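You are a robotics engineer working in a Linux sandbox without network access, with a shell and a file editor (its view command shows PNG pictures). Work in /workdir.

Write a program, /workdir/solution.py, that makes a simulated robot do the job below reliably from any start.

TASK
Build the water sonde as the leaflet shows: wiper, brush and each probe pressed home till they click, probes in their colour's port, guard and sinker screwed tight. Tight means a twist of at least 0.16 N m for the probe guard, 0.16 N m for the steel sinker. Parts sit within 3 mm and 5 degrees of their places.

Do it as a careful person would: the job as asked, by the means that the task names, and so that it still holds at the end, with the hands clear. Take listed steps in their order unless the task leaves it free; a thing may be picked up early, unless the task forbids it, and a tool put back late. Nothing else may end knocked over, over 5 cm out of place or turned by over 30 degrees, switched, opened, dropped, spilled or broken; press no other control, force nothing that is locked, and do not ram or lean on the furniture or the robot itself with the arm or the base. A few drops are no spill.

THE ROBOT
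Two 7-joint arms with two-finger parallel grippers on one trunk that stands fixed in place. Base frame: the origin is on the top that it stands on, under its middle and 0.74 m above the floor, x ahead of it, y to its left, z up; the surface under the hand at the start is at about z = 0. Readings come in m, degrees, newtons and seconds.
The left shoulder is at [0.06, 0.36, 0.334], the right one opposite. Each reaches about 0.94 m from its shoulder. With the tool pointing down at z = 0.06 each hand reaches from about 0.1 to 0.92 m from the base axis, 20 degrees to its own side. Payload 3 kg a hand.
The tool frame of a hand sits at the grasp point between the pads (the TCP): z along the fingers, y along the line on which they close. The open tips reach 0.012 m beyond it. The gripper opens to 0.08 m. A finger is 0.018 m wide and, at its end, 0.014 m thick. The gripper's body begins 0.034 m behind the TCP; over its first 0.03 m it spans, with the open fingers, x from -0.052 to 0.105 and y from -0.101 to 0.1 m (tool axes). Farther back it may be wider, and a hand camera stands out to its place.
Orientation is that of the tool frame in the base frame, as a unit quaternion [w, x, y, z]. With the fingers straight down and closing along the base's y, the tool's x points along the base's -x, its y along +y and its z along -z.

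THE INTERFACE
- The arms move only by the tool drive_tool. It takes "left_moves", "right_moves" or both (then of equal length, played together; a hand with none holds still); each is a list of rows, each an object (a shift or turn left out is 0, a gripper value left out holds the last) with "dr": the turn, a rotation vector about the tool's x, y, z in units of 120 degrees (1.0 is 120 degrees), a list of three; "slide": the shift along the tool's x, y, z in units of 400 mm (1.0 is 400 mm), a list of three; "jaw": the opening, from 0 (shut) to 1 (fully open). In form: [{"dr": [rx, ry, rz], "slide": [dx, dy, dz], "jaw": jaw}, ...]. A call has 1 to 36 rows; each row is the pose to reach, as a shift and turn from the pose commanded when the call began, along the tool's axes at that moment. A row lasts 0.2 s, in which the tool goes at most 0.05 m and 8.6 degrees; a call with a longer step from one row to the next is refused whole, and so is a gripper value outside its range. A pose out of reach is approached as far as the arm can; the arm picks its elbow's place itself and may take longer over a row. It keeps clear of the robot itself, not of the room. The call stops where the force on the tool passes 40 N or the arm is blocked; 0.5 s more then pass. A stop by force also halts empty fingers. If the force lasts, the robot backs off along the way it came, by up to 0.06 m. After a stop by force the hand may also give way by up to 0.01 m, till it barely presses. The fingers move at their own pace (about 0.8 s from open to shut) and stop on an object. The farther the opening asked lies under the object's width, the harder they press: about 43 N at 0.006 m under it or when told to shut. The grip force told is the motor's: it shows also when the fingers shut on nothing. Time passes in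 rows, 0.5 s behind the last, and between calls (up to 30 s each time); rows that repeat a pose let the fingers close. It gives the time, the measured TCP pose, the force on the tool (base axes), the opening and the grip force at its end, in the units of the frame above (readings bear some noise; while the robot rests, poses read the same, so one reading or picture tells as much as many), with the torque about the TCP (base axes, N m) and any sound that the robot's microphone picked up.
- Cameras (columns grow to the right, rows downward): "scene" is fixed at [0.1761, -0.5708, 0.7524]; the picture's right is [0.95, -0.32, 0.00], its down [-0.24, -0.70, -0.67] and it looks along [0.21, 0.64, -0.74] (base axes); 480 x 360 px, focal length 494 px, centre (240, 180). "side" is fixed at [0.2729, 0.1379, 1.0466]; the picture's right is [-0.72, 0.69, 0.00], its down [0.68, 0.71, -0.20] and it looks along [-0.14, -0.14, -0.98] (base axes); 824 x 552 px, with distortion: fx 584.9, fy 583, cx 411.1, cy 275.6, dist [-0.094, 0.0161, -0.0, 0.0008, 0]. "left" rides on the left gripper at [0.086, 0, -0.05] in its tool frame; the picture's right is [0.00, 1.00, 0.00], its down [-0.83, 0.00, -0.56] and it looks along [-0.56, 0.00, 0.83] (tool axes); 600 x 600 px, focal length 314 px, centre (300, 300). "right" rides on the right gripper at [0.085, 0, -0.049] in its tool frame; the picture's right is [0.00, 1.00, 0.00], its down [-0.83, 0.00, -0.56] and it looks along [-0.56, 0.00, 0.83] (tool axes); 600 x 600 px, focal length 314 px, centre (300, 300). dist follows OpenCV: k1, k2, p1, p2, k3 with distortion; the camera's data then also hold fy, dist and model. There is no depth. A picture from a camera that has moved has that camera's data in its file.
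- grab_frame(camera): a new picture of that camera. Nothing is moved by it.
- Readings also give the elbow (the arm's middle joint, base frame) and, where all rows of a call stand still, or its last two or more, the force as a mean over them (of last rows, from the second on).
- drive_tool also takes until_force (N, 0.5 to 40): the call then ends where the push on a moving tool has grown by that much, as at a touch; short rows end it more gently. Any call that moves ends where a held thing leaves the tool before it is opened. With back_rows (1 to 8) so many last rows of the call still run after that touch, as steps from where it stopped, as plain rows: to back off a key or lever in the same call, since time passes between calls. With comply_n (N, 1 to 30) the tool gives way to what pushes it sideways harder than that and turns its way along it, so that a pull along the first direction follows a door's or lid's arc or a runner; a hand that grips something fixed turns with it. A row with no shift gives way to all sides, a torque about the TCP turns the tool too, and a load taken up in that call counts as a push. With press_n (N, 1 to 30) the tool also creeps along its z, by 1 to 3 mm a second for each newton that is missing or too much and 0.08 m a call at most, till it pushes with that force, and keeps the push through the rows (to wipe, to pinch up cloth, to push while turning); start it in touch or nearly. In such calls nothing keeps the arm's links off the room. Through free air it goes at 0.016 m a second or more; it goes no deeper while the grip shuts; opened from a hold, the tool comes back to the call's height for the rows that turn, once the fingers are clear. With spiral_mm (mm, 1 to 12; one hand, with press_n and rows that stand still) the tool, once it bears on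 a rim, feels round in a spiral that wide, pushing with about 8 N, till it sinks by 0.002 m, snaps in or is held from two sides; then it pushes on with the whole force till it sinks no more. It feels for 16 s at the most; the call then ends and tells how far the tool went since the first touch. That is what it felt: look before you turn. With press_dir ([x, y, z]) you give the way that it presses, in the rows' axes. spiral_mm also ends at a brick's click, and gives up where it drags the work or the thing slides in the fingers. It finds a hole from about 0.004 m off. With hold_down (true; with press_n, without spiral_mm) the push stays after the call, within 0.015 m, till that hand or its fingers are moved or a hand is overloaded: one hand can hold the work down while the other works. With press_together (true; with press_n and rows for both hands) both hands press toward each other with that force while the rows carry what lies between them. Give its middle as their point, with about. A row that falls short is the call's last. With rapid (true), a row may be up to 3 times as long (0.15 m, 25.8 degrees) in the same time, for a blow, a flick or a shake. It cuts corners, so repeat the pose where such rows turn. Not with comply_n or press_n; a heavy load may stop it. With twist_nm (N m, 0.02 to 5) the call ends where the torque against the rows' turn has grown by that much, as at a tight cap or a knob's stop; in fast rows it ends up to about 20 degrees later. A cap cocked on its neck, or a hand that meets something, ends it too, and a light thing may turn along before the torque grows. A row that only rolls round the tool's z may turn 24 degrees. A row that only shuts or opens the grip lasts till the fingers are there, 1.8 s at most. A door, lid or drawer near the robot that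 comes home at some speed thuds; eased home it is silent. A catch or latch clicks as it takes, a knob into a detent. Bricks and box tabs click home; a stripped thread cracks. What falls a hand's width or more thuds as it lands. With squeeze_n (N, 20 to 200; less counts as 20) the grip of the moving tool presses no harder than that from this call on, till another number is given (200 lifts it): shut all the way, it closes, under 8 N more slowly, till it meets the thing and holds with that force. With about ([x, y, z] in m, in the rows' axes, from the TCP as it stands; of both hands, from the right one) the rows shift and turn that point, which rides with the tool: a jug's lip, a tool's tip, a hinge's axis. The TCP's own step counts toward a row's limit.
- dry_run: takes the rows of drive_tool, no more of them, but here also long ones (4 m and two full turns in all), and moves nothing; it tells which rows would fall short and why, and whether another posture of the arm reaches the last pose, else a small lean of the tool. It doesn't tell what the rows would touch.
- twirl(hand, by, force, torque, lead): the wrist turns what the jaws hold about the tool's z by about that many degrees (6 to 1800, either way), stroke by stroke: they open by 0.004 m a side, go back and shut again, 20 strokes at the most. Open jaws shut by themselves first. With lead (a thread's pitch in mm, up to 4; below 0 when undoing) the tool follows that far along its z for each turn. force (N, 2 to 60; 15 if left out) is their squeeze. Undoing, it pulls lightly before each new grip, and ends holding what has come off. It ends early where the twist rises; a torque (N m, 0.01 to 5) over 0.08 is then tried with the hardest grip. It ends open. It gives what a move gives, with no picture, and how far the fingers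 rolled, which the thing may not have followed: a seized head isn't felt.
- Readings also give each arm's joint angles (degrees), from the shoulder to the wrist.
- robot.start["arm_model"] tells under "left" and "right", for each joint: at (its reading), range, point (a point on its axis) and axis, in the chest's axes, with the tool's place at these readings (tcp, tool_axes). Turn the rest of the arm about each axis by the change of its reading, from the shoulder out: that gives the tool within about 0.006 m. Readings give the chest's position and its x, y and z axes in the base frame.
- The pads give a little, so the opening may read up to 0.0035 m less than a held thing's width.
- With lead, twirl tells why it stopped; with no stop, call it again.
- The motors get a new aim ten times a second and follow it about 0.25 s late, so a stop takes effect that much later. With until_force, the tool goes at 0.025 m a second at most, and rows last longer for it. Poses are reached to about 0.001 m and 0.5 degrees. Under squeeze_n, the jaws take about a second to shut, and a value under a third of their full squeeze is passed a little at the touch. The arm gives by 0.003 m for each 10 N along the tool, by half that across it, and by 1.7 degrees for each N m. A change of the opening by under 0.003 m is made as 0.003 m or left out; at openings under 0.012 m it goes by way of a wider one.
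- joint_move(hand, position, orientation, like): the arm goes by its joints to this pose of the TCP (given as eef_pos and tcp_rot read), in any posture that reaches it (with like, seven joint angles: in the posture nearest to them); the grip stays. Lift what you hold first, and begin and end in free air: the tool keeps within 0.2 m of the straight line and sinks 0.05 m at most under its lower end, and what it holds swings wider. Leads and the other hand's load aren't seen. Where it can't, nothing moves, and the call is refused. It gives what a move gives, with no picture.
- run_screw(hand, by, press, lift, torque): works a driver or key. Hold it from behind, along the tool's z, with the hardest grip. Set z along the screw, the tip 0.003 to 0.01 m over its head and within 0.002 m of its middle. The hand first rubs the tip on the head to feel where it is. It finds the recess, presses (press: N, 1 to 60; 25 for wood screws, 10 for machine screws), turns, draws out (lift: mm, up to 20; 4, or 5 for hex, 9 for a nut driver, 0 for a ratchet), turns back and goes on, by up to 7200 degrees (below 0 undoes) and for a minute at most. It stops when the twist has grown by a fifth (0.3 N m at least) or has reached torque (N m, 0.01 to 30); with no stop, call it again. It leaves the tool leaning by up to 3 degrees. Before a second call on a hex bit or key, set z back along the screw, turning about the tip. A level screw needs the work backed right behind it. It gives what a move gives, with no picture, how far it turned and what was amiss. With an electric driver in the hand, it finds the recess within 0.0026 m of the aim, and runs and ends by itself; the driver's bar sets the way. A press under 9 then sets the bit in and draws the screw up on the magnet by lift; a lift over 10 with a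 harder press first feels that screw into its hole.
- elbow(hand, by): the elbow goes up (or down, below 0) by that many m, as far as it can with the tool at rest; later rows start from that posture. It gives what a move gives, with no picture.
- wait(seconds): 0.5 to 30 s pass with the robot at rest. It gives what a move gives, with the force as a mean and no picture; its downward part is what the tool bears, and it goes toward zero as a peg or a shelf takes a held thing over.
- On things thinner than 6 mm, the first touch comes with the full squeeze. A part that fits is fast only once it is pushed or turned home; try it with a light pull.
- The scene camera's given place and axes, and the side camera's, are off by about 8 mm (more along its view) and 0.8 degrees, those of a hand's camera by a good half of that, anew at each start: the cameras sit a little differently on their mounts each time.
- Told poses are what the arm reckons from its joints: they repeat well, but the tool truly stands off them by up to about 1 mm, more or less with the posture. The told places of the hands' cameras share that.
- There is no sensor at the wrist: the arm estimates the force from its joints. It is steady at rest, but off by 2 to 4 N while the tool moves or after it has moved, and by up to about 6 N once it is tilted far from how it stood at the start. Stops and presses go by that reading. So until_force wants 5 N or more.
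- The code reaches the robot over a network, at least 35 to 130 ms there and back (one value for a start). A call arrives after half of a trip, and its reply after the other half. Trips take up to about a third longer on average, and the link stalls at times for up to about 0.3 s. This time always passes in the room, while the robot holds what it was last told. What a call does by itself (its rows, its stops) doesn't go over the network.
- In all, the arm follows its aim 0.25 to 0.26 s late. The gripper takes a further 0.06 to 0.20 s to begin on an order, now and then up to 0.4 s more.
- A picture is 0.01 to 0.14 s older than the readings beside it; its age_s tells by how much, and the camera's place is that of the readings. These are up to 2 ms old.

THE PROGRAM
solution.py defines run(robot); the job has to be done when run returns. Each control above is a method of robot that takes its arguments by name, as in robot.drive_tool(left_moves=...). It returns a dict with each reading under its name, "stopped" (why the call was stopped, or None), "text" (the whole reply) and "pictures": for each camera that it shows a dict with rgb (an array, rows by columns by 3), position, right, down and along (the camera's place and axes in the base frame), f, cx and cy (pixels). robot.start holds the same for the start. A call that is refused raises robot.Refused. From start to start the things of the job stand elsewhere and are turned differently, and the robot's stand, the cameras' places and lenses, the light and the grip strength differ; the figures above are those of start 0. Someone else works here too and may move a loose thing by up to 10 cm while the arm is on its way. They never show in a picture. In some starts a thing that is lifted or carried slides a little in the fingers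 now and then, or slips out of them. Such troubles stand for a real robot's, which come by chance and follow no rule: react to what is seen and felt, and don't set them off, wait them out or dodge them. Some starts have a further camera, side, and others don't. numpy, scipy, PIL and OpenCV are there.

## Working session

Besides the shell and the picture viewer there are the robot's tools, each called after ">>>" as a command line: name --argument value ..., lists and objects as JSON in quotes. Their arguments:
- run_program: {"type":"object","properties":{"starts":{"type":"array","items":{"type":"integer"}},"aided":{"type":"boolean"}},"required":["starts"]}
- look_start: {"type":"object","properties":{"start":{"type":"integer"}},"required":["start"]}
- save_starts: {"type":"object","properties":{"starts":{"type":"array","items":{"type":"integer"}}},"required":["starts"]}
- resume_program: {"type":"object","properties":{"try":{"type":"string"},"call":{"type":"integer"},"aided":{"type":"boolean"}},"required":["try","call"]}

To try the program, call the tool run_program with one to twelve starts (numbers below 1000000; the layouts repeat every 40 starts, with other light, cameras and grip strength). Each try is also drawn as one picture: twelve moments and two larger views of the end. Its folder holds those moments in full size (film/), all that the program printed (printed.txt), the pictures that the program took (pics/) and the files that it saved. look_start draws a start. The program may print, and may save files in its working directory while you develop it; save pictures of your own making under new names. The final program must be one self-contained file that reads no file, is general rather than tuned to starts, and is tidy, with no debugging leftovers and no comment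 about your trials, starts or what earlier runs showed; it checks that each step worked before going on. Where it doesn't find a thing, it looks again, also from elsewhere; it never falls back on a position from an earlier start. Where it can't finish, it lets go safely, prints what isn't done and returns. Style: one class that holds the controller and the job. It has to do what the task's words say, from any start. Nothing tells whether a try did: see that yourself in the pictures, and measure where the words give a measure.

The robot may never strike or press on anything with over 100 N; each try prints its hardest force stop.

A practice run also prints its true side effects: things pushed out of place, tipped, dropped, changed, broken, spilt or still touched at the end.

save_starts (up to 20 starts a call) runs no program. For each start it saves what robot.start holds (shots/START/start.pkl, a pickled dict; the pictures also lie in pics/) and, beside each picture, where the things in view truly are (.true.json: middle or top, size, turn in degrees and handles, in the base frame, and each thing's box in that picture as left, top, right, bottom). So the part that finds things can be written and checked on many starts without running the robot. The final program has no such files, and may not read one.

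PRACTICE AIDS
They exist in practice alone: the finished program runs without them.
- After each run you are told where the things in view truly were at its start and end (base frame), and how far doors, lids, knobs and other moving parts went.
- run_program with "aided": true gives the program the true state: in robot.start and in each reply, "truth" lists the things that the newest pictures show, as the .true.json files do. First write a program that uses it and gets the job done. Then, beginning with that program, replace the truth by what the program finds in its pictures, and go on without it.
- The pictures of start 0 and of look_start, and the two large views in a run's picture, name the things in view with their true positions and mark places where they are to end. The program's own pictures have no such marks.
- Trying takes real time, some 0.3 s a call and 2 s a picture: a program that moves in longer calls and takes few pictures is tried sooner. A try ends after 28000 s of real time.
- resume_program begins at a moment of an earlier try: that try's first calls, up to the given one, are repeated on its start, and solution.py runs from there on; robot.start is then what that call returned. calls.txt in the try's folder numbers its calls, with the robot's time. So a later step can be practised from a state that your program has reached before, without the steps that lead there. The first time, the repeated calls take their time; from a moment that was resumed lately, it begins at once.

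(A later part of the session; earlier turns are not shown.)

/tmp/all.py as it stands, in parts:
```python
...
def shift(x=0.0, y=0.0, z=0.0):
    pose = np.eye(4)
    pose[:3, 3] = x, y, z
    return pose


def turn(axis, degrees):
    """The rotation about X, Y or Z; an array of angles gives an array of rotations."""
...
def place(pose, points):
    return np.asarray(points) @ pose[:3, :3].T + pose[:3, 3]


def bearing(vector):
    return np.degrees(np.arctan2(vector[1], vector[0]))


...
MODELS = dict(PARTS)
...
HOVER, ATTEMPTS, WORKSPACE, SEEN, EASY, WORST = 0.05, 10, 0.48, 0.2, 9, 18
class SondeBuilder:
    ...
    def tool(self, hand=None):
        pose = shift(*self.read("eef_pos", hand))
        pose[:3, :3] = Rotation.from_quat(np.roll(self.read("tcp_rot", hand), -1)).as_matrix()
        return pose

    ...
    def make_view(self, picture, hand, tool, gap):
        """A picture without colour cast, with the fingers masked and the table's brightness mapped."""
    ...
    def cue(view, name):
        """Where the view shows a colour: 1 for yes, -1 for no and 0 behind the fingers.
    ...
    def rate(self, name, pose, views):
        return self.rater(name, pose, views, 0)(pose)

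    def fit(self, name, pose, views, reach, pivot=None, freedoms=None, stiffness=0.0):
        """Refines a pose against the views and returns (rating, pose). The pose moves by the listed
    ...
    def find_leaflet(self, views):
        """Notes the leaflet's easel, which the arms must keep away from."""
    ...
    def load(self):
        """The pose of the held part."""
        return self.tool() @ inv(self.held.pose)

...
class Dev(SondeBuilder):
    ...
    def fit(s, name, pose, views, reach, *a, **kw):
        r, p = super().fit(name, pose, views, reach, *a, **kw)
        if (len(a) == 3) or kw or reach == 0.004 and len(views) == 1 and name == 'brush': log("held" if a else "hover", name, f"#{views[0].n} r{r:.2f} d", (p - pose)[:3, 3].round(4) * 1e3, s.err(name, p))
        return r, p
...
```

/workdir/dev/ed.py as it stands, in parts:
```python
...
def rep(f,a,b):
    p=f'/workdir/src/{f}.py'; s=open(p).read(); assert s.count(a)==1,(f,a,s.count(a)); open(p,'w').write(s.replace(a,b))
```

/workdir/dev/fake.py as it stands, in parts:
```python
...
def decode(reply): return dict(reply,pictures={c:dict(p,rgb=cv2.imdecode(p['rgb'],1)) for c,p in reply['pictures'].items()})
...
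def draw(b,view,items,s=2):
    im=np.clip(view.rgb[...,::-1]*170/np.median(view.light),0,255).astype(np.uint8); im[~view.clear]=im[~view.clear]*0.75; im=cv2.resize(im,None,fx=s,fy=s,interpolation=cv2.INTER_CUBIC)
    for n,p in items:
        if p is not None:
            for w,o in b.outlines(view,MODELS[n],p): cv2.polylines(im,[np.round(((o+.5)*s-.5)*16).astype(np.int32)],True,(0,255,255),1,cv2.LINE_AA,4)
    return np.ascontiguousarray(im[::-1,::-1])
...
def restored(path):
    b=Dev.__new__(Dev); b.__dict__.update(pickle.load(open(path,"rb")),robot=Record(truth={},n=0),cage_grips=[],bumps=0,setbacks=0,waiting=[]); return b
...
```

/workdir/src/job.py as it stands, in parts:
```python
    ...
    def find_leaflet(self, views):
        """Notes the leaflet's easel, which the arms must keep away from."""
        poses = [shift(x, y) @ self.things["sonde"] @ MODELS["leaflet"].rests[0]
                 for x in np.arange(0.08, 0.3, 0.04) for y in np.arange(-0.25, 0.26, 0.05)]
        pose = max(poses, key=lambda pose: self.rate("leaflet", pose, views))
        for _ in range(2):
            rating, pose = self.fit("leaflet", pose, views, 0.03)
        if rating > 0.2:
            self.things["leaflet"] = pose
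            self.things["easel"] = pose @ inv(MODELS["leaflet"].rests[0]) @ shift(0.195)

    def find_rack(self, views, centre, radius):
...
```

```bash
cd /workdir; cat > /tmp/lf2.py <<'EOF'
import sys; sys.path.insert(0,'/workdir/dev')
from fake import *
import re,os
for d in sorted(glob.glob('/workdir/runs/0[5-7]*_start*')):
    st=sorted(glob.glob(d+'/state_*.pkl'),key=lambda p:int(re.findall(r'(\d+)\.pkl',p)[0]))
    if not st or not os.path.exists(d+'/rec.pkl'): continue
    try: S=pickle.load(open(st[0],'rb'))
    except Exception as e: print(d,e); continue
    n=int(d.split('start')[1]); 
    th=[t for f in glob.glob(f'/workdir/shots/{n%40}/pics/*.true.json') for t in json.load(open(f))['things'] if t['name']=='leaflet']
    T=None
    f=open(d+'/rec.pkl','rb')
    for i in range(60):
        try: _,_,rep=pickle.load(f)
        except EOFError: break
        if isinstance(rep,dict):
            for t in rep.get('truth') or []:
                if t['name']=='leaflet' and T is None: T=t
        if T: break
    T=T or (th and th[0])
    L=S['things'].get('leaflet'); so=S['things']['sonde']
    if L is None: print(os.path.basename(d),'NONE'); continue
    m=place(L,(0,0,.1525))
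    print(os.path.basename(d),n%40,'sonde',so[:2,3].round(3),round(bearing(so[:2,X])),'est',m[:2].round(3),round(bearing(L[:2,Y])-90),'true',T and T['centre'][:2],T and T['yaw']+90,'err',T and ((m[:2]-T['centre'][:2])*1000).round(), 'rel', T and place(inv(so),(*T['centre'][:2],0))[:2].round(3), list(S['seats']))
EOF
OMP_NUM_THREADS=1 /tmp/py /tmp/lf2.py
```

```text
052_start272 32 sonde [0.289 0.   ] 0 est [ 0.569 -0.091] -3 true [0.589, -0.092] -3.0 err [-20.   1.] rel [ 0.3   -0.091] ['left', 'right']
053_start275 35 sonde [ 0.29  -0.001] 0 est [0.557 0.024] 8 true [0.577, 0.026] 8.0 err [-20.  -2.] rel [0.287 0.025] ['left', 'right']
053_start276 36 sonde [ 0.29  -0.001] 0 est [0.527 0.083] 8 true [0.548, 0.087] 7.0 err [-21.  -4.] rel [0.257 0.088] ['left', 'right']
053_start278 38 sonde [0.291 0.101] 0 est [0.542 0.08 ] 12 true [0.599, 0.091] 0.0 err [-57. -11.] rel [ 0.308 -0.011] ['left', 'right']
053_start279 39 sonde [0.289 0.001] 0 est [0.57  0.025] -2 true [0.588, 0.025] -2.0 err [-18.   0.] rel [0.299 0.026] ['left', 'right']
053_start282 2 sonde [ 0.291 -0.099] 0 est [ 0.58  -0.116] 1 true [0.598, -0.118] 0.0 err [-18.   2.] rel [ 0.307 -0.02 ] ['left', 'right']
053_start284 4 sonde [ 0.29 -0.  ] 0 est [0.491 0.036] -6 true [0.511, 0.036] -7.0 err [-20.  -0.] rel [0.221 0.037] ['left', 'right']
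053_start286 6 sonde [ 0.24 -0.05] 0 est [0.503 0.021] -9 true [0.527, 0.017] -9.0 err [-24.   4.] rel [0.288 0.067] ['left']
053_start287 7 sonde [ 0.291 -0.1  ] -1 est [ 0.559 -0.07 ] 5 true [0.577, -0.067] 5.0 err [-18.  -3.] rel [0.286 0.036] ['left', 'right']
053_start292 12 sonde [0.289 0.1  ] 0 est [0.544 0.133] 11 true [0.562, 0.137] 9.0 err [-18.  -4.] rel [0.273 0.036] ['left', 'right']
053_start294 14 sonde [ 0.29 -0.55] 0 est [ 0.587 -0.519] -2 true [0.605, -0.519] -1.0 err [-18.   0.] rel [0.315 0.032] ['right']
053_start295 15 sonde [0.29 0.  ] 0 est [0.589 0.013] 1 true [0.609, 0.013] 1.0 err [-20.  -0.] rel [0.319 0.012] ['left', 'right']
053_start309 29 sonde [ 0.29  -0.099] 0 est [ 0.503 -0.041] 0 true [0.523, -0.043] 0.0 err [-20.   2.] rel [0.233 0.056] ['left', 'right']
054_start320 0 sonde [0.291 0.   ] 0 est [ 0.569 -0.034] 5 true [0.585, -0.033] 5.0 err [-16.  -1.] rel [ 0.294 -0.032] ['left', 'right']
054_start321 1 sonde [0.29  0.001] 0 est [0.49  0.124] 5 true [0.51, 0.127] 4.0 err [-20.  -3.] rel [0.22  0.125] ['left', 'right']
054_start323 3 sonde [0.29 0.  ] 0 est [ 0.586 -0.03 ] 3 true [0.605, -0.03] 2.0 err [-19.   0.] rel [ 0.316 -0.029] ['left', 'right']
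054_start325 5 sonde [0.29  0.001] 0 est [0.535 0.096] 5 true [0.552, 0.097] 5.0 err [-17.  -1.] rel [0.262 0.096] ['left', 'right']
054_start326 6 sonde [ 0.24  -0.049] 0 est [0.508 0.018] -9 true [0.527, 0.017] -9.0 err [-19.   1.] rel [0.286 0.067] ['left', 'right']
054_start328 8 sonde [ 0.291 -0.001] 0 est [0.52  0.045] 2 true [0.541, 0.048] 2.0 err [-21.  -3.] rel [0.251 0.048] ['left', 'right']
054_start329 9 sonde [ 0.29 -0.55] 0 est [ 0.585 -0.547] 0 true [0.604, -0.55] 0.0 err [-19.   3.] rel [ 0.314 -0.   ] ['right']
054_start330 10 sonde [0.289 0.1  ] 0 est [0.441 0.37 ] 7 true [0.483, 0.201] 10.0 err [-42. 169.] rel [0.194 0.1  ] ['left', 'right']
054_start331 11 sonde [0.289 0.001] 0 est [0.567 0.11 ] 4 true [0.586, 0.112] 3.0 err [-19.  -2.] rel [0.296 0.113] ['left', 'right']
054_start333 13 sonde [0.29 0.  ] 0 est [ 0.538 -0.119] -15 true [0.556, -0.123] -15.0 err [-18.   4.] rel [ 0.266 -0.123] ['left', 'right']
054_start336 16 sonde [ 0.291 -0.   ] 0 est [ 0.583 -0.098] 2 true [0.606, -0.096] 2.0 err [-23.  -2.] rel [ 0.315 -0.096] ['left', 'right']
054_start337 17 sonde [0.29 0.  ] 0 est [0.491 0.098] 15 true [0.511, 0.105] 14.0 err [-20.  -7.] rel [0.22  0.106] ['left', 'right']
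055_start326 6 sonde [ 0.24  -0.049] 0 est [0.508 0.018] -9 true [0.527, 0.017] -9.0 err [-19.   1.] rel [0.286 0.067] ['left', 'right']
057_start340 20 sonde [ 0.291 -0.1  ] 0 est [0.541 0.006] 7 true [0.561, 0.007] 7.0 err [-20.  -1.] rel [0.271 0.105] ['left', 'right']
057_start343 23 sonde [ 0.24  -0.051] 0 est [0.529 0.017] 0 true [0.549, 0.018] -2.0 err [-20.  -1.] rel [0.309 0.068] ['left', 'right']
057_start344 24 sonde [ 0.29 -0.  ] 0 est [0.522 0.107] -12 true [0.548, 0.103] -14.0 err [-26.   4.] rel [0.259 0.102] ['left', 'right']
057_start348 28 sonde [0.29 0.  ] 0 est [0.585 0.016] 0 true [0.604, 0.018] -1.0 err [-19.  -2.] rel [0.314 0.019] ['left', 'right']
058_start343 23 sonde [ 0.24  -0.051] 0 est [0.529 0.017] 0 true [0.549, 0.018] -2.0 err [-20.  -1.] rel [0.309 0.068] ['left', 'right']
060_start352 32 sonde [ 0.29 -0.  ] 0 est [ 0.57 -0.09] -3 true [0.589, -0.092] -3.0 err [-19.   2.] rel [ 0.299 -0.092] ['left', 'right']
060_start353 33 sonde [ 0.29 -0.1 ] 0 est [0.474 0.028] 2 true [0.494, 0.028] 2.0 err [-20.  -0.] rel [0.205 0.127] ['left', 'right']
060_start354 34 sonde [ 0.29 -0.  ] 0 est [ 0.583 -0.002] 1 true [0.604, 0.0] 0.0 err [-21.  -2.] rel [ 0.314 -0.001] ['left', 'right']
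060_start355 35 sonde [ 0.29 -0.  ] 0 est [0.559 0.022] 8 true [0.577, 0.025] 8.0 err [-18.  -3.] rel [0.287 0.026] ['left', 'right']
060_start356 36 sonde [0.29 0.  ] 0 est [0.53  0.085] 7 true [0.548, 0.087] 7.0 err [-18.  -2.] rel [0.258 0.087] ['left', 'right']
060_start357 37 sonde [0.29 0.  ] 0 est [0.561 0.008] 4 true [0.579, 0.01] 4.0 err [-18.  -2.] rel [0.289 0.01 ] ['left', 'right']
060_start358 38 sonde [0.29 0.1 ] 0 est [0.575 0.086] 4 true [0.599, 0.091] 0.0 err [-24.  -5.] rel [ 0.309 -0.008] ['left', 'right']
060_start359 39 sonde [ 0.29 -0.  ] 0 est [0.569 0.026] -2 true [0.588, 0.025] -2.0 err [-19.   1.] rel [0.298 0.025] ['left', 'right']
060_start360 0 sonde [0.289 0.   ] 0 est [ 0.565 -0.036] 4 true [0.585, -0.033] 5.0 err [-20.  -3.] rel [ 0.296 -0.033] ['left', 'right']
060_start361 1 sonde [0.29 0.  ] 0 est [0.489 0.123] 5 true [0.51, 0.127] 4.0 err [-21.  -4.] rel [0.22  0.127] ['left', 'right']
060_start362 2 sonde [ 0.29 -0.1 ] 0 est [ 0.578 -0.117] 0 true [0.598, -0.118] 0.0 err [-20.   1.] rel [ 0.308 -0.018] ['left', 'right']
060_start363 3 sonde [0.29  0.001] -1 est [ 0.588 -0.032] 2 true [0.605, -0.03] 2.0 err [-17.  -2.] rel [ 0.315 -0.028] ['left', 'right']
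062_start366 6 sonde [ 0.24 -0.05] 0 est [0.506 0.018] -8 true [0.527, 0.017] -9.0 err [-21.   1.] rel [0.287 0.069] ['left', 'right']
062_start367 7 sonde [ 0.29 -0.1 ] 0 est [ 0.556 -0.068] 6 true [0.577, -0.067] 5.0 err [-21.  -1.] rel [0.287 0.032] ['left', 'right']
062_start369 9 sonde [ 0.29 -0.55] 0 est [ 0.585 -0.547] 0 true [0.604, -0.55] 0.0 err [-19.   3.] rel [ 0.314 -0.001] ['right']
062_start374 14 sonde [ 0.29 -0.55] 0 est [ 0.583 -0.519] -2 true [0.604, 0.19] 0.0 err [ -21. -709.] rel [0.311 0.741] ['right']
062_start380 20 sonde [ 0.29 -0.1 ] 0 est [0.544 0.004] 8 true [0.561, 0.007] 7.0 err [-17.  -3.] rel [0.271 0.108] ['left', 'right']
062_start382 22 sonde [ 0.29 -0.  ] 0 est [ 0.588 -0.039] -1 true [0.604, -0.038] -1.0 err [-16.  -1.] rel [ 0.314 -0.036] ['left', 'right']
062_start383 23 sonde [ 0.24 -0.05] 0 est [0.53  0.015] -1 true [0.549, 0.018] -2.0 err [-19.  -3.] rel [0.309 0.069] ['left', 'right']
062_start384 24 sonde [0.29 0.  ] -1 est [0.525 0.1  ] -12 true [0.548, 0.103] -14.0 err [-23.  -3.] rel [0.257 0.105] ['left', 'right']
062_start389 29 sonde [ 0.29 -0.1 ] 1 est [ 0.5   -0.042] 0 true [0.523, -0.043] 0.0 err [-23.   1.] rel [0.234 0.055] ['left', 'right']
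062_start397 37 sonde [ 0.29  -0.001] 0 est [0.559 0.008] 4 true [0.579, 0.009] 4.0 err [-20.  -1.] rel [0.289 0.011] ['left', 'right']
062_start399 39 sonde [ 0.29 -0.  ] 0 est [0.568 0.025] -2 true [0.588, 0.025] -2.0 err [-20.  -0.] rel [0.298 0.026] ['left', 'right']
062_start403 3 sonde [ 0.29 -0.  ] 0 est [ 0.586 -0.032] 3 true [0.605, -0.03] 2.0 err [-19.  -2.] rel [ 0.316 -0.027] ['left', 'right']
063_start383 23 sonde [ 0.24 -0.05] 0 est [0.53  0.015] -1 true [0.549, 0.018] -2.0 err [-19.  -3.] rel [0.309 0.069] ['left', 'right']Traceback (most recent call last):
  File "/tmp/lf2.py", line 5, in <module>
    st=sorted(glob.glob(d+'/state_*.pkl'),key=lambda p:int(re.findall(r'(\d+)\.pkl',p)[0]))
  File "/tmp/lf2.py", line 5, in <lambda>
    st=sorted(glob.glob(d+'/state_*.pkl'),key=lambda p:int(re.findall(r'(\d+)\.pkl',p)[0]))
                                                           ~~~~~~~~~~~~~~~~~~~~~~~~~~~^^^
IndexError: list index out of range
```

```bash
cd /workdir; cat > /tmp/lf3.py <<'EOF'
import sys; sys.path.insert(0,'/workdir/dev')
from fake import *
import re,os
def load(run):
    d=glob.glob(f'/workdir/runs/{run}*')[0]
    st=sorted(glob.glob(d+'/state_[0-9]*.pkl'),key=lambda p:int(re.findall(r'(\d+)\.pkl',p)[0]))
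    b=restored(st[0]); N=int(re.findall(r'(\d+)\.pkl',st[0])[0])
    f=open(d+'/rec.pkl','rb'); V=[]; T=None
    for n in range(N+1):
        name,kw,r=pickle.load(f)
        if isinstance(r,str): continue
        if 'left_finger_gap' in r: last=r
        for t in r.get('truth') or []:
            if t['name']=='leaflet' and (T is None or abs(t['centre'][1]-b.things['sonde'][1,3])<abs(T['centre'][1]-b.things['sonde'][1,3])): T=t
        if name=='grab_frame':
            h=kw['camera']; b.reply=last
            if b.tool(h)[2,3]>0.42 and h in b.seats:
                v=b.make_view(decode(r)['pictures'][h],h,b.tool(h),last[h+'_finger_gap']); v.n=n; V.append(v)
    if T is None or abs(T['centre'][1]-b.things['sonde'][1,3])>0.3:
        n=int(d.split('start')[1]); T=min((t for f in glob.glob(f'/workdir/shots/{n%40}/pics/*.true.json') for t in json.load(open(f))['things'] if t['name']=='leaflet'),key=lambda t:abs(t['centre'][1]-b.things['sonde'][1,3]))
    true=shift(*T['centre'][:2])@turn(Z,T['yaw']+90)@shift(-0.02-0.1525/2)@turn(Y,30)
    return b,V,true
if __name__=='__main__':
    rows=[]
    for run in('054_start330','053_start278'):
        b,V,true=load(run); print(len(V),b.rate('leaflet',true,V),b.rate('leaflet',b.things['leaflet'],V),[round(b.rate('leaflet',true,[v]),2) for v in V],[round(b.rate('leaflet',b.things['leaflet'],[v]),2) for v in V])
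        ims=[cv2.resize(draw(b,v,[('leaflet',true),('leaflet',b.things['leaflet'])],1),(360,360),interpolation=cv2.INTER_AREA) for v in V]
        cu=[cv2.resize(np.dstack([np.uint8(127+127*b.cue(v,'cream')[::-1,::-1])]*3),(360,360)) for v in V]
        rows+=[np.hstack(ims),np.hstack(cu)]
    cv2.imwrite('/tmp/lf.png',np.vstack(rows))
EOF
OMP_NUM_THREADS=1 /tmp/py /tmp/lf3.py
```

```text
5 0.7344076 0.5370112 [np.float32(0.64), np.float32(0.57), np.float32(0.02), np.float32(0.18), np.float32(0.42)] [np.float32(0.34), np.float32(0.25), 0.0, np.float32(0.13), np.float32(0.23)]
5 0.7074687 0.54545236 [np.float32(0.63), np.float32(0.64), np.float32(0.08), np.float32(0.17), np.float32(0.25)] [np.float32(0.4), np.float32(0.46), np.float32(0.11), np.float32(0.17), np.float32(0.23)]
```

View /tmp/lf.png

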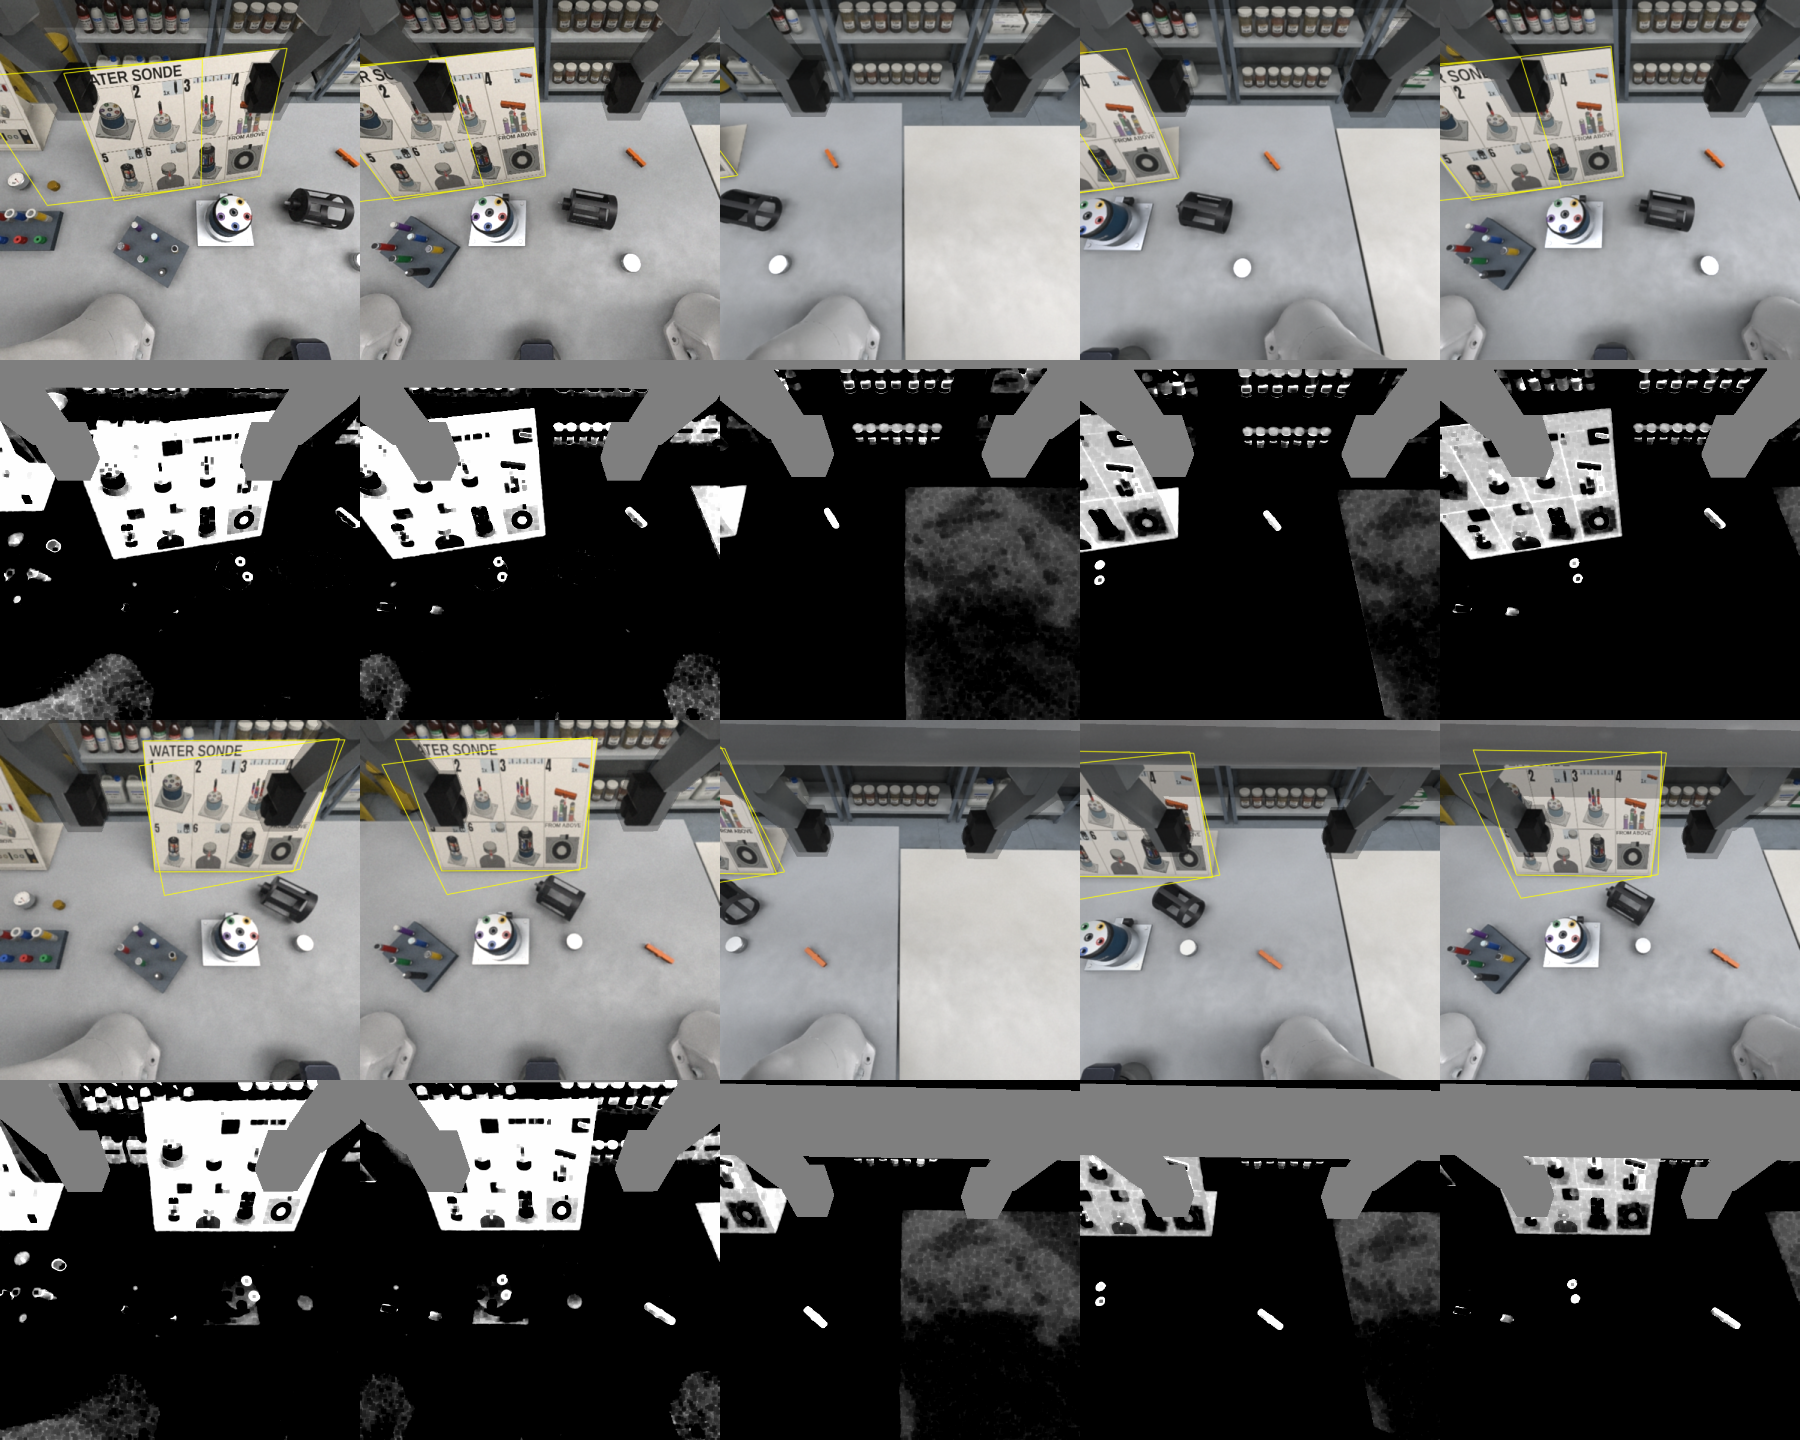

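```bash
cd /workdir; cat dev/ed.py; cat > /tmp/e1.py <<'EOF'
import sys; sys.path.insert(0,'/workdir/dev')
from ed import *
rep('job','''        poses = [shift(x, y) @ self.things["sonde"] @ MODELS["leaflet"].rests[0]
                 for x in np.arange(0.08, 0.3, 0.04) for y in np.arange(-0.25, 0.26, 0.05)]
        pose = max(poses, key=lambda pose: self.rate("leaflet", pose, views))
        for _ in range(2):
            rating, pose = self.fit("leaflet", pose, views, 0.03)
        if rating > 0.2:
            self.things["leaflet"] = pose
            self.things["easel"] = pose @ inv(MODELS["leaflet"].rests[0]) @ shift(0.195)
''','''        def evidence(pose):
            return sum(self.rate("leaflet", pose, [view]) for view in views)

        lean = MODELS["leaflet"].rests[0]
        poses = [shift(x, y) @ self.things["sonde"] @ turn(Z, yaw) @ lean
                 for x in np.arange(0.08, 0.3, 0.04) for y in np.arange(-0.2, 0.21, 0.05) for yaw in (-10, 0, 10)]
        fits = [self.fit("leaflet", pose, views, 0.02)[1] for pose in sorted(poses, key=evidence)[-3:]]
        rating, pose = self.fit("leaflet", max(fits, key=evidence), views, 0.01)
        if rating > SEEN:
            self.things["leaflet"], self.things["easel"] = pose, pose @ inv(lean) @ shift(0.195)
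''')
EOF
python /tmp/e1.py
cat > /tmp/lf4.py <<'EOF'
import sys; sys.path.insert(0,'/workdir/dev'); sys.path.insert(0,'/tmp')
from lf3 import *
runs=[os.path.basename(d) for d in sorted(glob.glob('/workdir/runs/0[56]*_start*')) if glob.glob(d+'/state_[0-9]*.pkl') and os.path.basename(d)[:3] in ('052','053','054','057','060','062')]
for run in runs[int(sys.argv[1])::2]:
    b,V,true=load(run)
    for k in list(b.things):
        if k not in('sonde','next job'): del b.things[k]
    t=time.time(); b.find_leaflet(V); L=b.things['leaflet']
    print(run,len(V),((L-true)[:2,3]*1000).round(),round(bearing(L[:2,Y])-bearing(true[:2,Y]),1),round(float(b.rate('leaflet',L,V)),2),f'{time.time()-t:.1f}s',flush=True)
EOF
(OMP_NUM_THREADS=1 /tmp/py /tmp/lf4.py 0 > /tmp/o0 2>&1 &  OMP_NUM_THREADS=1 /tmp/py /tmp/lf4.py 1 > /tmp/o1 2>&1; wait); cat /tmp/o0 /tmp/o1 | sort
```

```text
def sub(f,a,b):
    s=open(f'/workdir/src/{f}.py').read(); assert s.count(a)==1,(f,s.count(a),a); open(f'/workdir/src/{f}.py','w').write(s.replace(a,b))
def between(f,a,b,new):
    s=open(f'/workdir/src/{f}.py').read(); i=s.index(a); j=s.index(b,i); open(f'/workdir/src/{f}.py','w').write(s[:i]+new+s[j:])
def rep(f,a,b):
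    p=f'/workdir/src/{f}.py'; s=open(p).read(); assert s.count(a)==1,(f,a,s.count(a)); open(p,'w').write(s.replace(a,b))
                                           ~~~~^^^^^^^^^^^^^^^
                                           ~~~~^^^^^^^^^^^^^^^
                         ~~~~~~~~~~~~~~~~~~~~~~~~~~~~~~~~~~~~~~~~^~~~~~~~~~~~~~~~~~~~~~~~~~~~~~~~~~
                         ~~~~~~~~~~~~~~~~~~~~~~~~~~~~~~~~~~~~~~~~^~~~~~~~~~~~~~~~~~~~~~~~~~~~~~~~~~
                   ~~~~~~~~~~~~~~^^^
                   ~~~~~~~~~~~~~~^^^
            ~~~~~~~~^^^^^^^^^^^^^^^^^^^^^^^^^^^^^^
            ~~~~~~~~^^^^^^^^^^^^^^^^^^^^^^^^^^^^^^
           ~~~~~~~~~~~^^^^^^^^^^^^^^^^^^^^^^^^^^^^^^^^^^^^
           ~~~~~~~~~~~^^^^^^^^^^^^^^^^^^^^^^^^^^^^^^^^^^^^
    fits = [self.fit("leaflet", pose, views, 0.02)[1] for pose in sorted(poses, key=evidence)[-3:]]
    fits = [self.fit("leaflet", pose, views, 0.02)[1] for pose in sorted(poses, key=evidence)[-3:]]
    r, p = super().fit(name, pose, views, reach, *a, **kw)
    r, p = super().fit(name, pose, views, reach, *a, **kw)
    return lambda moved: sum(match(moved) for match in matchers) / max(shown, min(len(views), 1.5))
    return lambda moved: sum(match(moved) for match in matchers) / max(shown, min(len(views), 1.5))
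    return stiffness * (values @ values) - rate(moved(values))
    return stiffness * (values @ values) - rate(moved(values))
    t=time.time(); b.find_leaflet(V); L=b.things['leaflet']
    t=time.time(); b.find_leaflet(V); L=b.things['leaflet']
    values = min((np.r_[a, b, np.zeros(count - 2)] for a in steps for b in steps), key=loss)
    values = min((np.r_[a, b, np.zeros(count - 2)] for a in steps for b in steps), key=loss)
  File "/tmp/all.py", line 1617, in fit
  File "/tmp/all.py", line 1617, in fit
  File "/tmp/all.py", line 679, in <lambda>
  File "/tmp/all.py", line 679, in <lambda>
  File "/tmp/all.py", line 704, in loss
  File "/tmp/all.py", line 704, in loss
  File "/tmp/all.py", line 708, in fit
  File "/tmp/all.py", line 708, in fit
  File "/tmp/all.py", line 957, in find_leaflet
  File "/tmp/all.py", line 957, in find_leaflet
  File "/tmp/lf4.py", line 8, in <module>
  File "/tmp/lf4.py", line 8, in <module>
053_start275 5 [-3. -0.] 0.4 0.88 0.8s
053_start278 5 [ 0. -1.] 0.1 0.71 0.7s
053_start282 5 [3. 1.] 0.8 0.68 0.7s
053_start286 2 [-1.  1.] -0.3 0.6 0.3s
053_start292 5 [ 3. -1.] 1.5 0.55 0.7s
053_start295 5 [ 1. -1.] -0.1 0.87 0.8s
054_start320 5 [3. 2.] -0.2 0.66 0.7s
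054_start323 5 [-1.  1.] -0.5 0.62 0.7s
054_start326 5 [ 1. -3.] 0.5 0.65 0.7s
054_start329 3 [-1.  2.] -0.0 0.75 0.4s
054_start331 5 [-1. -3.] 1.1 0.94 0.7s
054_start336 5 [-3. -1.] 0.1 0.84 0.7s
Traceback (most recent call last):
Traceback (most recent call last):
ZeroDivisionError: division by zero
ZeroDivisionError: division by zero
```

```bash
cd /workdir; grep -n "#[1-9] \|#1[0-9] " runs/057_start343/log.txt | head; grep -n "#[1-9] \|#1[0-9] " runs/060_start352/log.txt | head -8; ls runs/057_start343 runs/052_start272
sed -i 's/    b,V,true=load(run)$/    try: b,V,true=load(run)\n    except Exception as e: print(run,e); continue\n    if not V: print(run,"noviews"); continue/' /tmp/lf4.py
(OMP_NUM_THREADS=1 /tmp/py /tmp/lf4.py 0 > /tmp/o0 2>&1 &  OMP_NUM_THREADS=1 /tmp/py /tmp/lf4.py 1 > /tmp/o1 2>&1; wait); cat /tmp/o0 /tmp/o1 | sort | cut -c5- | paste - - 
```

```text
1:  #1 t1.5 r 4  p[0.5147 -0.2063 0.4503] F[-2 1 1] Tz-0.04 g0.08 q[13 -15 5 117 1 77 18]
2:  #2 t4.2 r JM  p[0.4126 -0.6775 0.4672] F[-1 0 3] Tz0.05 g0.08 q[32 -38 -56 115 -31 87 -2]
3:  #4 t6.8 l 9  p[0.2700 0.2202 0.4300] F[0 -1 1] Tz0.00 g0.08 q[15 -52 10 146 11 95 20]
4:  #7 t9.7 l 9  p[0.2706 -0.0003 0.4291] F[-0 1 1] Tz0.03 g0.08 q[18 -27 32 126 21 85 43]
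5:  #10 t13.4 l 12  p[0.2455 -0.0487 0.2503] F[-0 -2 1] Tz-0.01 g0.08 q[29 -13 37 143 11 47 -8]
6:  #13 t17.5 l 14  p[0.2307 -0.0505 0.1699] F[-1 -1 2] Tz-0.11 g0.08 q[20 -2 48 148 2 34 81]
7:  #16 t21.7 l 14  p[0.2291 -0.0767 0.1699] F[-1 -0 0] Tz0.07 g0.08 q[20 3 48 143 -4 34 6]
8:  #19 t26.0 l 15  p[0.2797 -0.0609 0.2401] F[-2 -0 2] Tz0.05 g0.08 q[20 -7 42 139 6 46 -93]
1:  #1 t1.7 r 5  p[0.4736 -0.1176 0.4504] F[1 0 1] Tz-0.08 g0.08 q[25 -15 5 118 1 77 29]
2:  #2 t4.4 r JM  p[0.4129 -0.6778 0.4676] F[1 1 0] Tz-0.03 g0.08 q[32 -38 -56 115 -31 87 -2]
3:  #4 t7.0 l 9  p[0.2704 0.2203 0.4296] F[-1 -1 0] Tz0.01 g0.08 q[8 -53 14 145 14 97 17]
4:  #7 t9.8 l 9  p[0.2686 -0.0001 0.4311] F[1 1 1] Tz0.01 g0.08 q[11 -30 37 126 24 86 40]
5:  #10 t13.3 l 11  p[0.2896 -0.0029 0.2505] F[3 -2 -1] Tz0.07 g0.08 q[18 -18 40 147 15 48 -12]
6:  #13 t17.3 l 14  p[0.2741 0.0040 0.1701] F[-1 2 1] Tz0.07 g0.08 q[1 -11 60 153 17 34 69]
7:  #16 t21.4 l 14  p[0.2839 -0.0263 0.1693] F[1 0 -2] Tz0.21 g0.08 q[8 -1 53 147 2 34 1]
8:  #19 t25.6 l 15  p[0.3311 -0.0056 0.2408] F[1 -0 -0] Tz0.05 g0.08 q[15 -11 38 143 9 46 -96]
runs/052_start272:
calls.txt
film
film.png
log.txt
pics
printed.txt
rec.pkl
solution.py
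state_0.pkl
state_100.pkl

runs/057_start343:
calls.txt
film
film.png
log.txt
pics
printed.txt
rec.pkl
solution.py
state_0.pkl
start272 noviews	start275 5 [-3. -0.] 0.4 0.88 0.8s
start276 5 [-0. -3.] 1.0 0.99 0.7s	start278 5 [ 0. -1.] 0.1 0.71 0.7s
start279 5 [ 1. -1.] 0.1 0.91 0.7s	start282 5 [3. 1.] 0.8 0.68 0.7s
start284 5 [ 0. -3.] 1.3 0.89 0.7s	start286 2 [-1.  1.] -0.3 0.6 0.3s
start287 5 [ 1. -4.] 1.0 0.75 0.8s	start292 5 [ 3. -1.] 1.5 0.55 0.7s
start294 3 [0. 2.] -0.8 0.7 0.5s	start295 5 [ 1. -1.] -0.1 0.87 0.8s
start309 5 [-0.  0.] 0.3 0.79 0.7s	start320 5 [3. 2.] -0.2 0.66 0.7s
start321 5 [ 0. -5.] 1.5 0.79 0.7s	start323 5 [-1.  1.] -0.5 0.62 0.8s
start325 5 [ 1. -2.] 1.3 0.82 0.7s	start326 5 [ 1. -3.] 0.5 0.65 0.8s
start328 5 [-2. -2.] -0.1 0.79 0.7s	start329 3 [-1.  2.] -0.0 0.75 0.5s
start330 5 [ 2. -0.] -0.6 0.73 0.7s	start331 5 [-1. -3.] 1.1 0.94 0.8s
start333 5 [-0.  0.] -0.3 0.8 0.8s	start336 5 [-3. -1.] 0.1 0.84 0.8s
start337 5 [ 0. -5.] 1.2 0.75 0.8s	start340 noviews
start343 noviews	start344 noviews
start348 noviews	start352 5 [-0.  1.] 0.1 0.9 0.7s
start353 5 [-4. -0.] 0.1 0.82 0.8s	start354 5 [-1. -2.] 0.7 0.78 0.8s
start355 5 [ 1. -1.] 0.5 0.74 0.8s	start356 5 [ 1. -1.] 0.5 0.97 0.7s
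start357 5 [ 2. -1.] 0.4 0.63 0.7s	start358 5 [-2. -7.] 2.7 0.6 0.7s
start359 5 [ 1. -1.] 0.4 0.89 0.8s	start360 5 [ 1. -1.] -0.3 0.88 0.8s
start361 5 [-1. -3.] 0.8 0.73 0.7s	start362 5 [-0.  1.] -0.2 0.78 0.7s
start363 5 [ 2. -2.] 0.0 0.66 0.8s	start366 5 [-0. -2.] 0.3 0.78 0.8s
start367 5 [-1. -1.] 1.4 0.88 0.8s	start369 3 [0. 2.] 0.4 0.78 0.5s
start374 3 [-3.  1.] -0.8 0.79 0.5s	start380 5 [ 2. -0.] 0.5 0.74 0.8s
start382 5 [ 3. -3.] 0.6 0.8 0.8s	start383 5 [ 3. -3.] -0.1 0.7 0.8s
start384 5 [-2. -7.] 1.3 0.7 0.8s	start389 5 [-0.  1.] 0.1 0.73 0.8s
start397 5 [-1. -2.] 0.9 0.73 0.8s	start399 5 [-1. -1.] -0.0 0.85 0.8s
start403 5 [-0. -2.] 1.1 0.8 0.8s	
```

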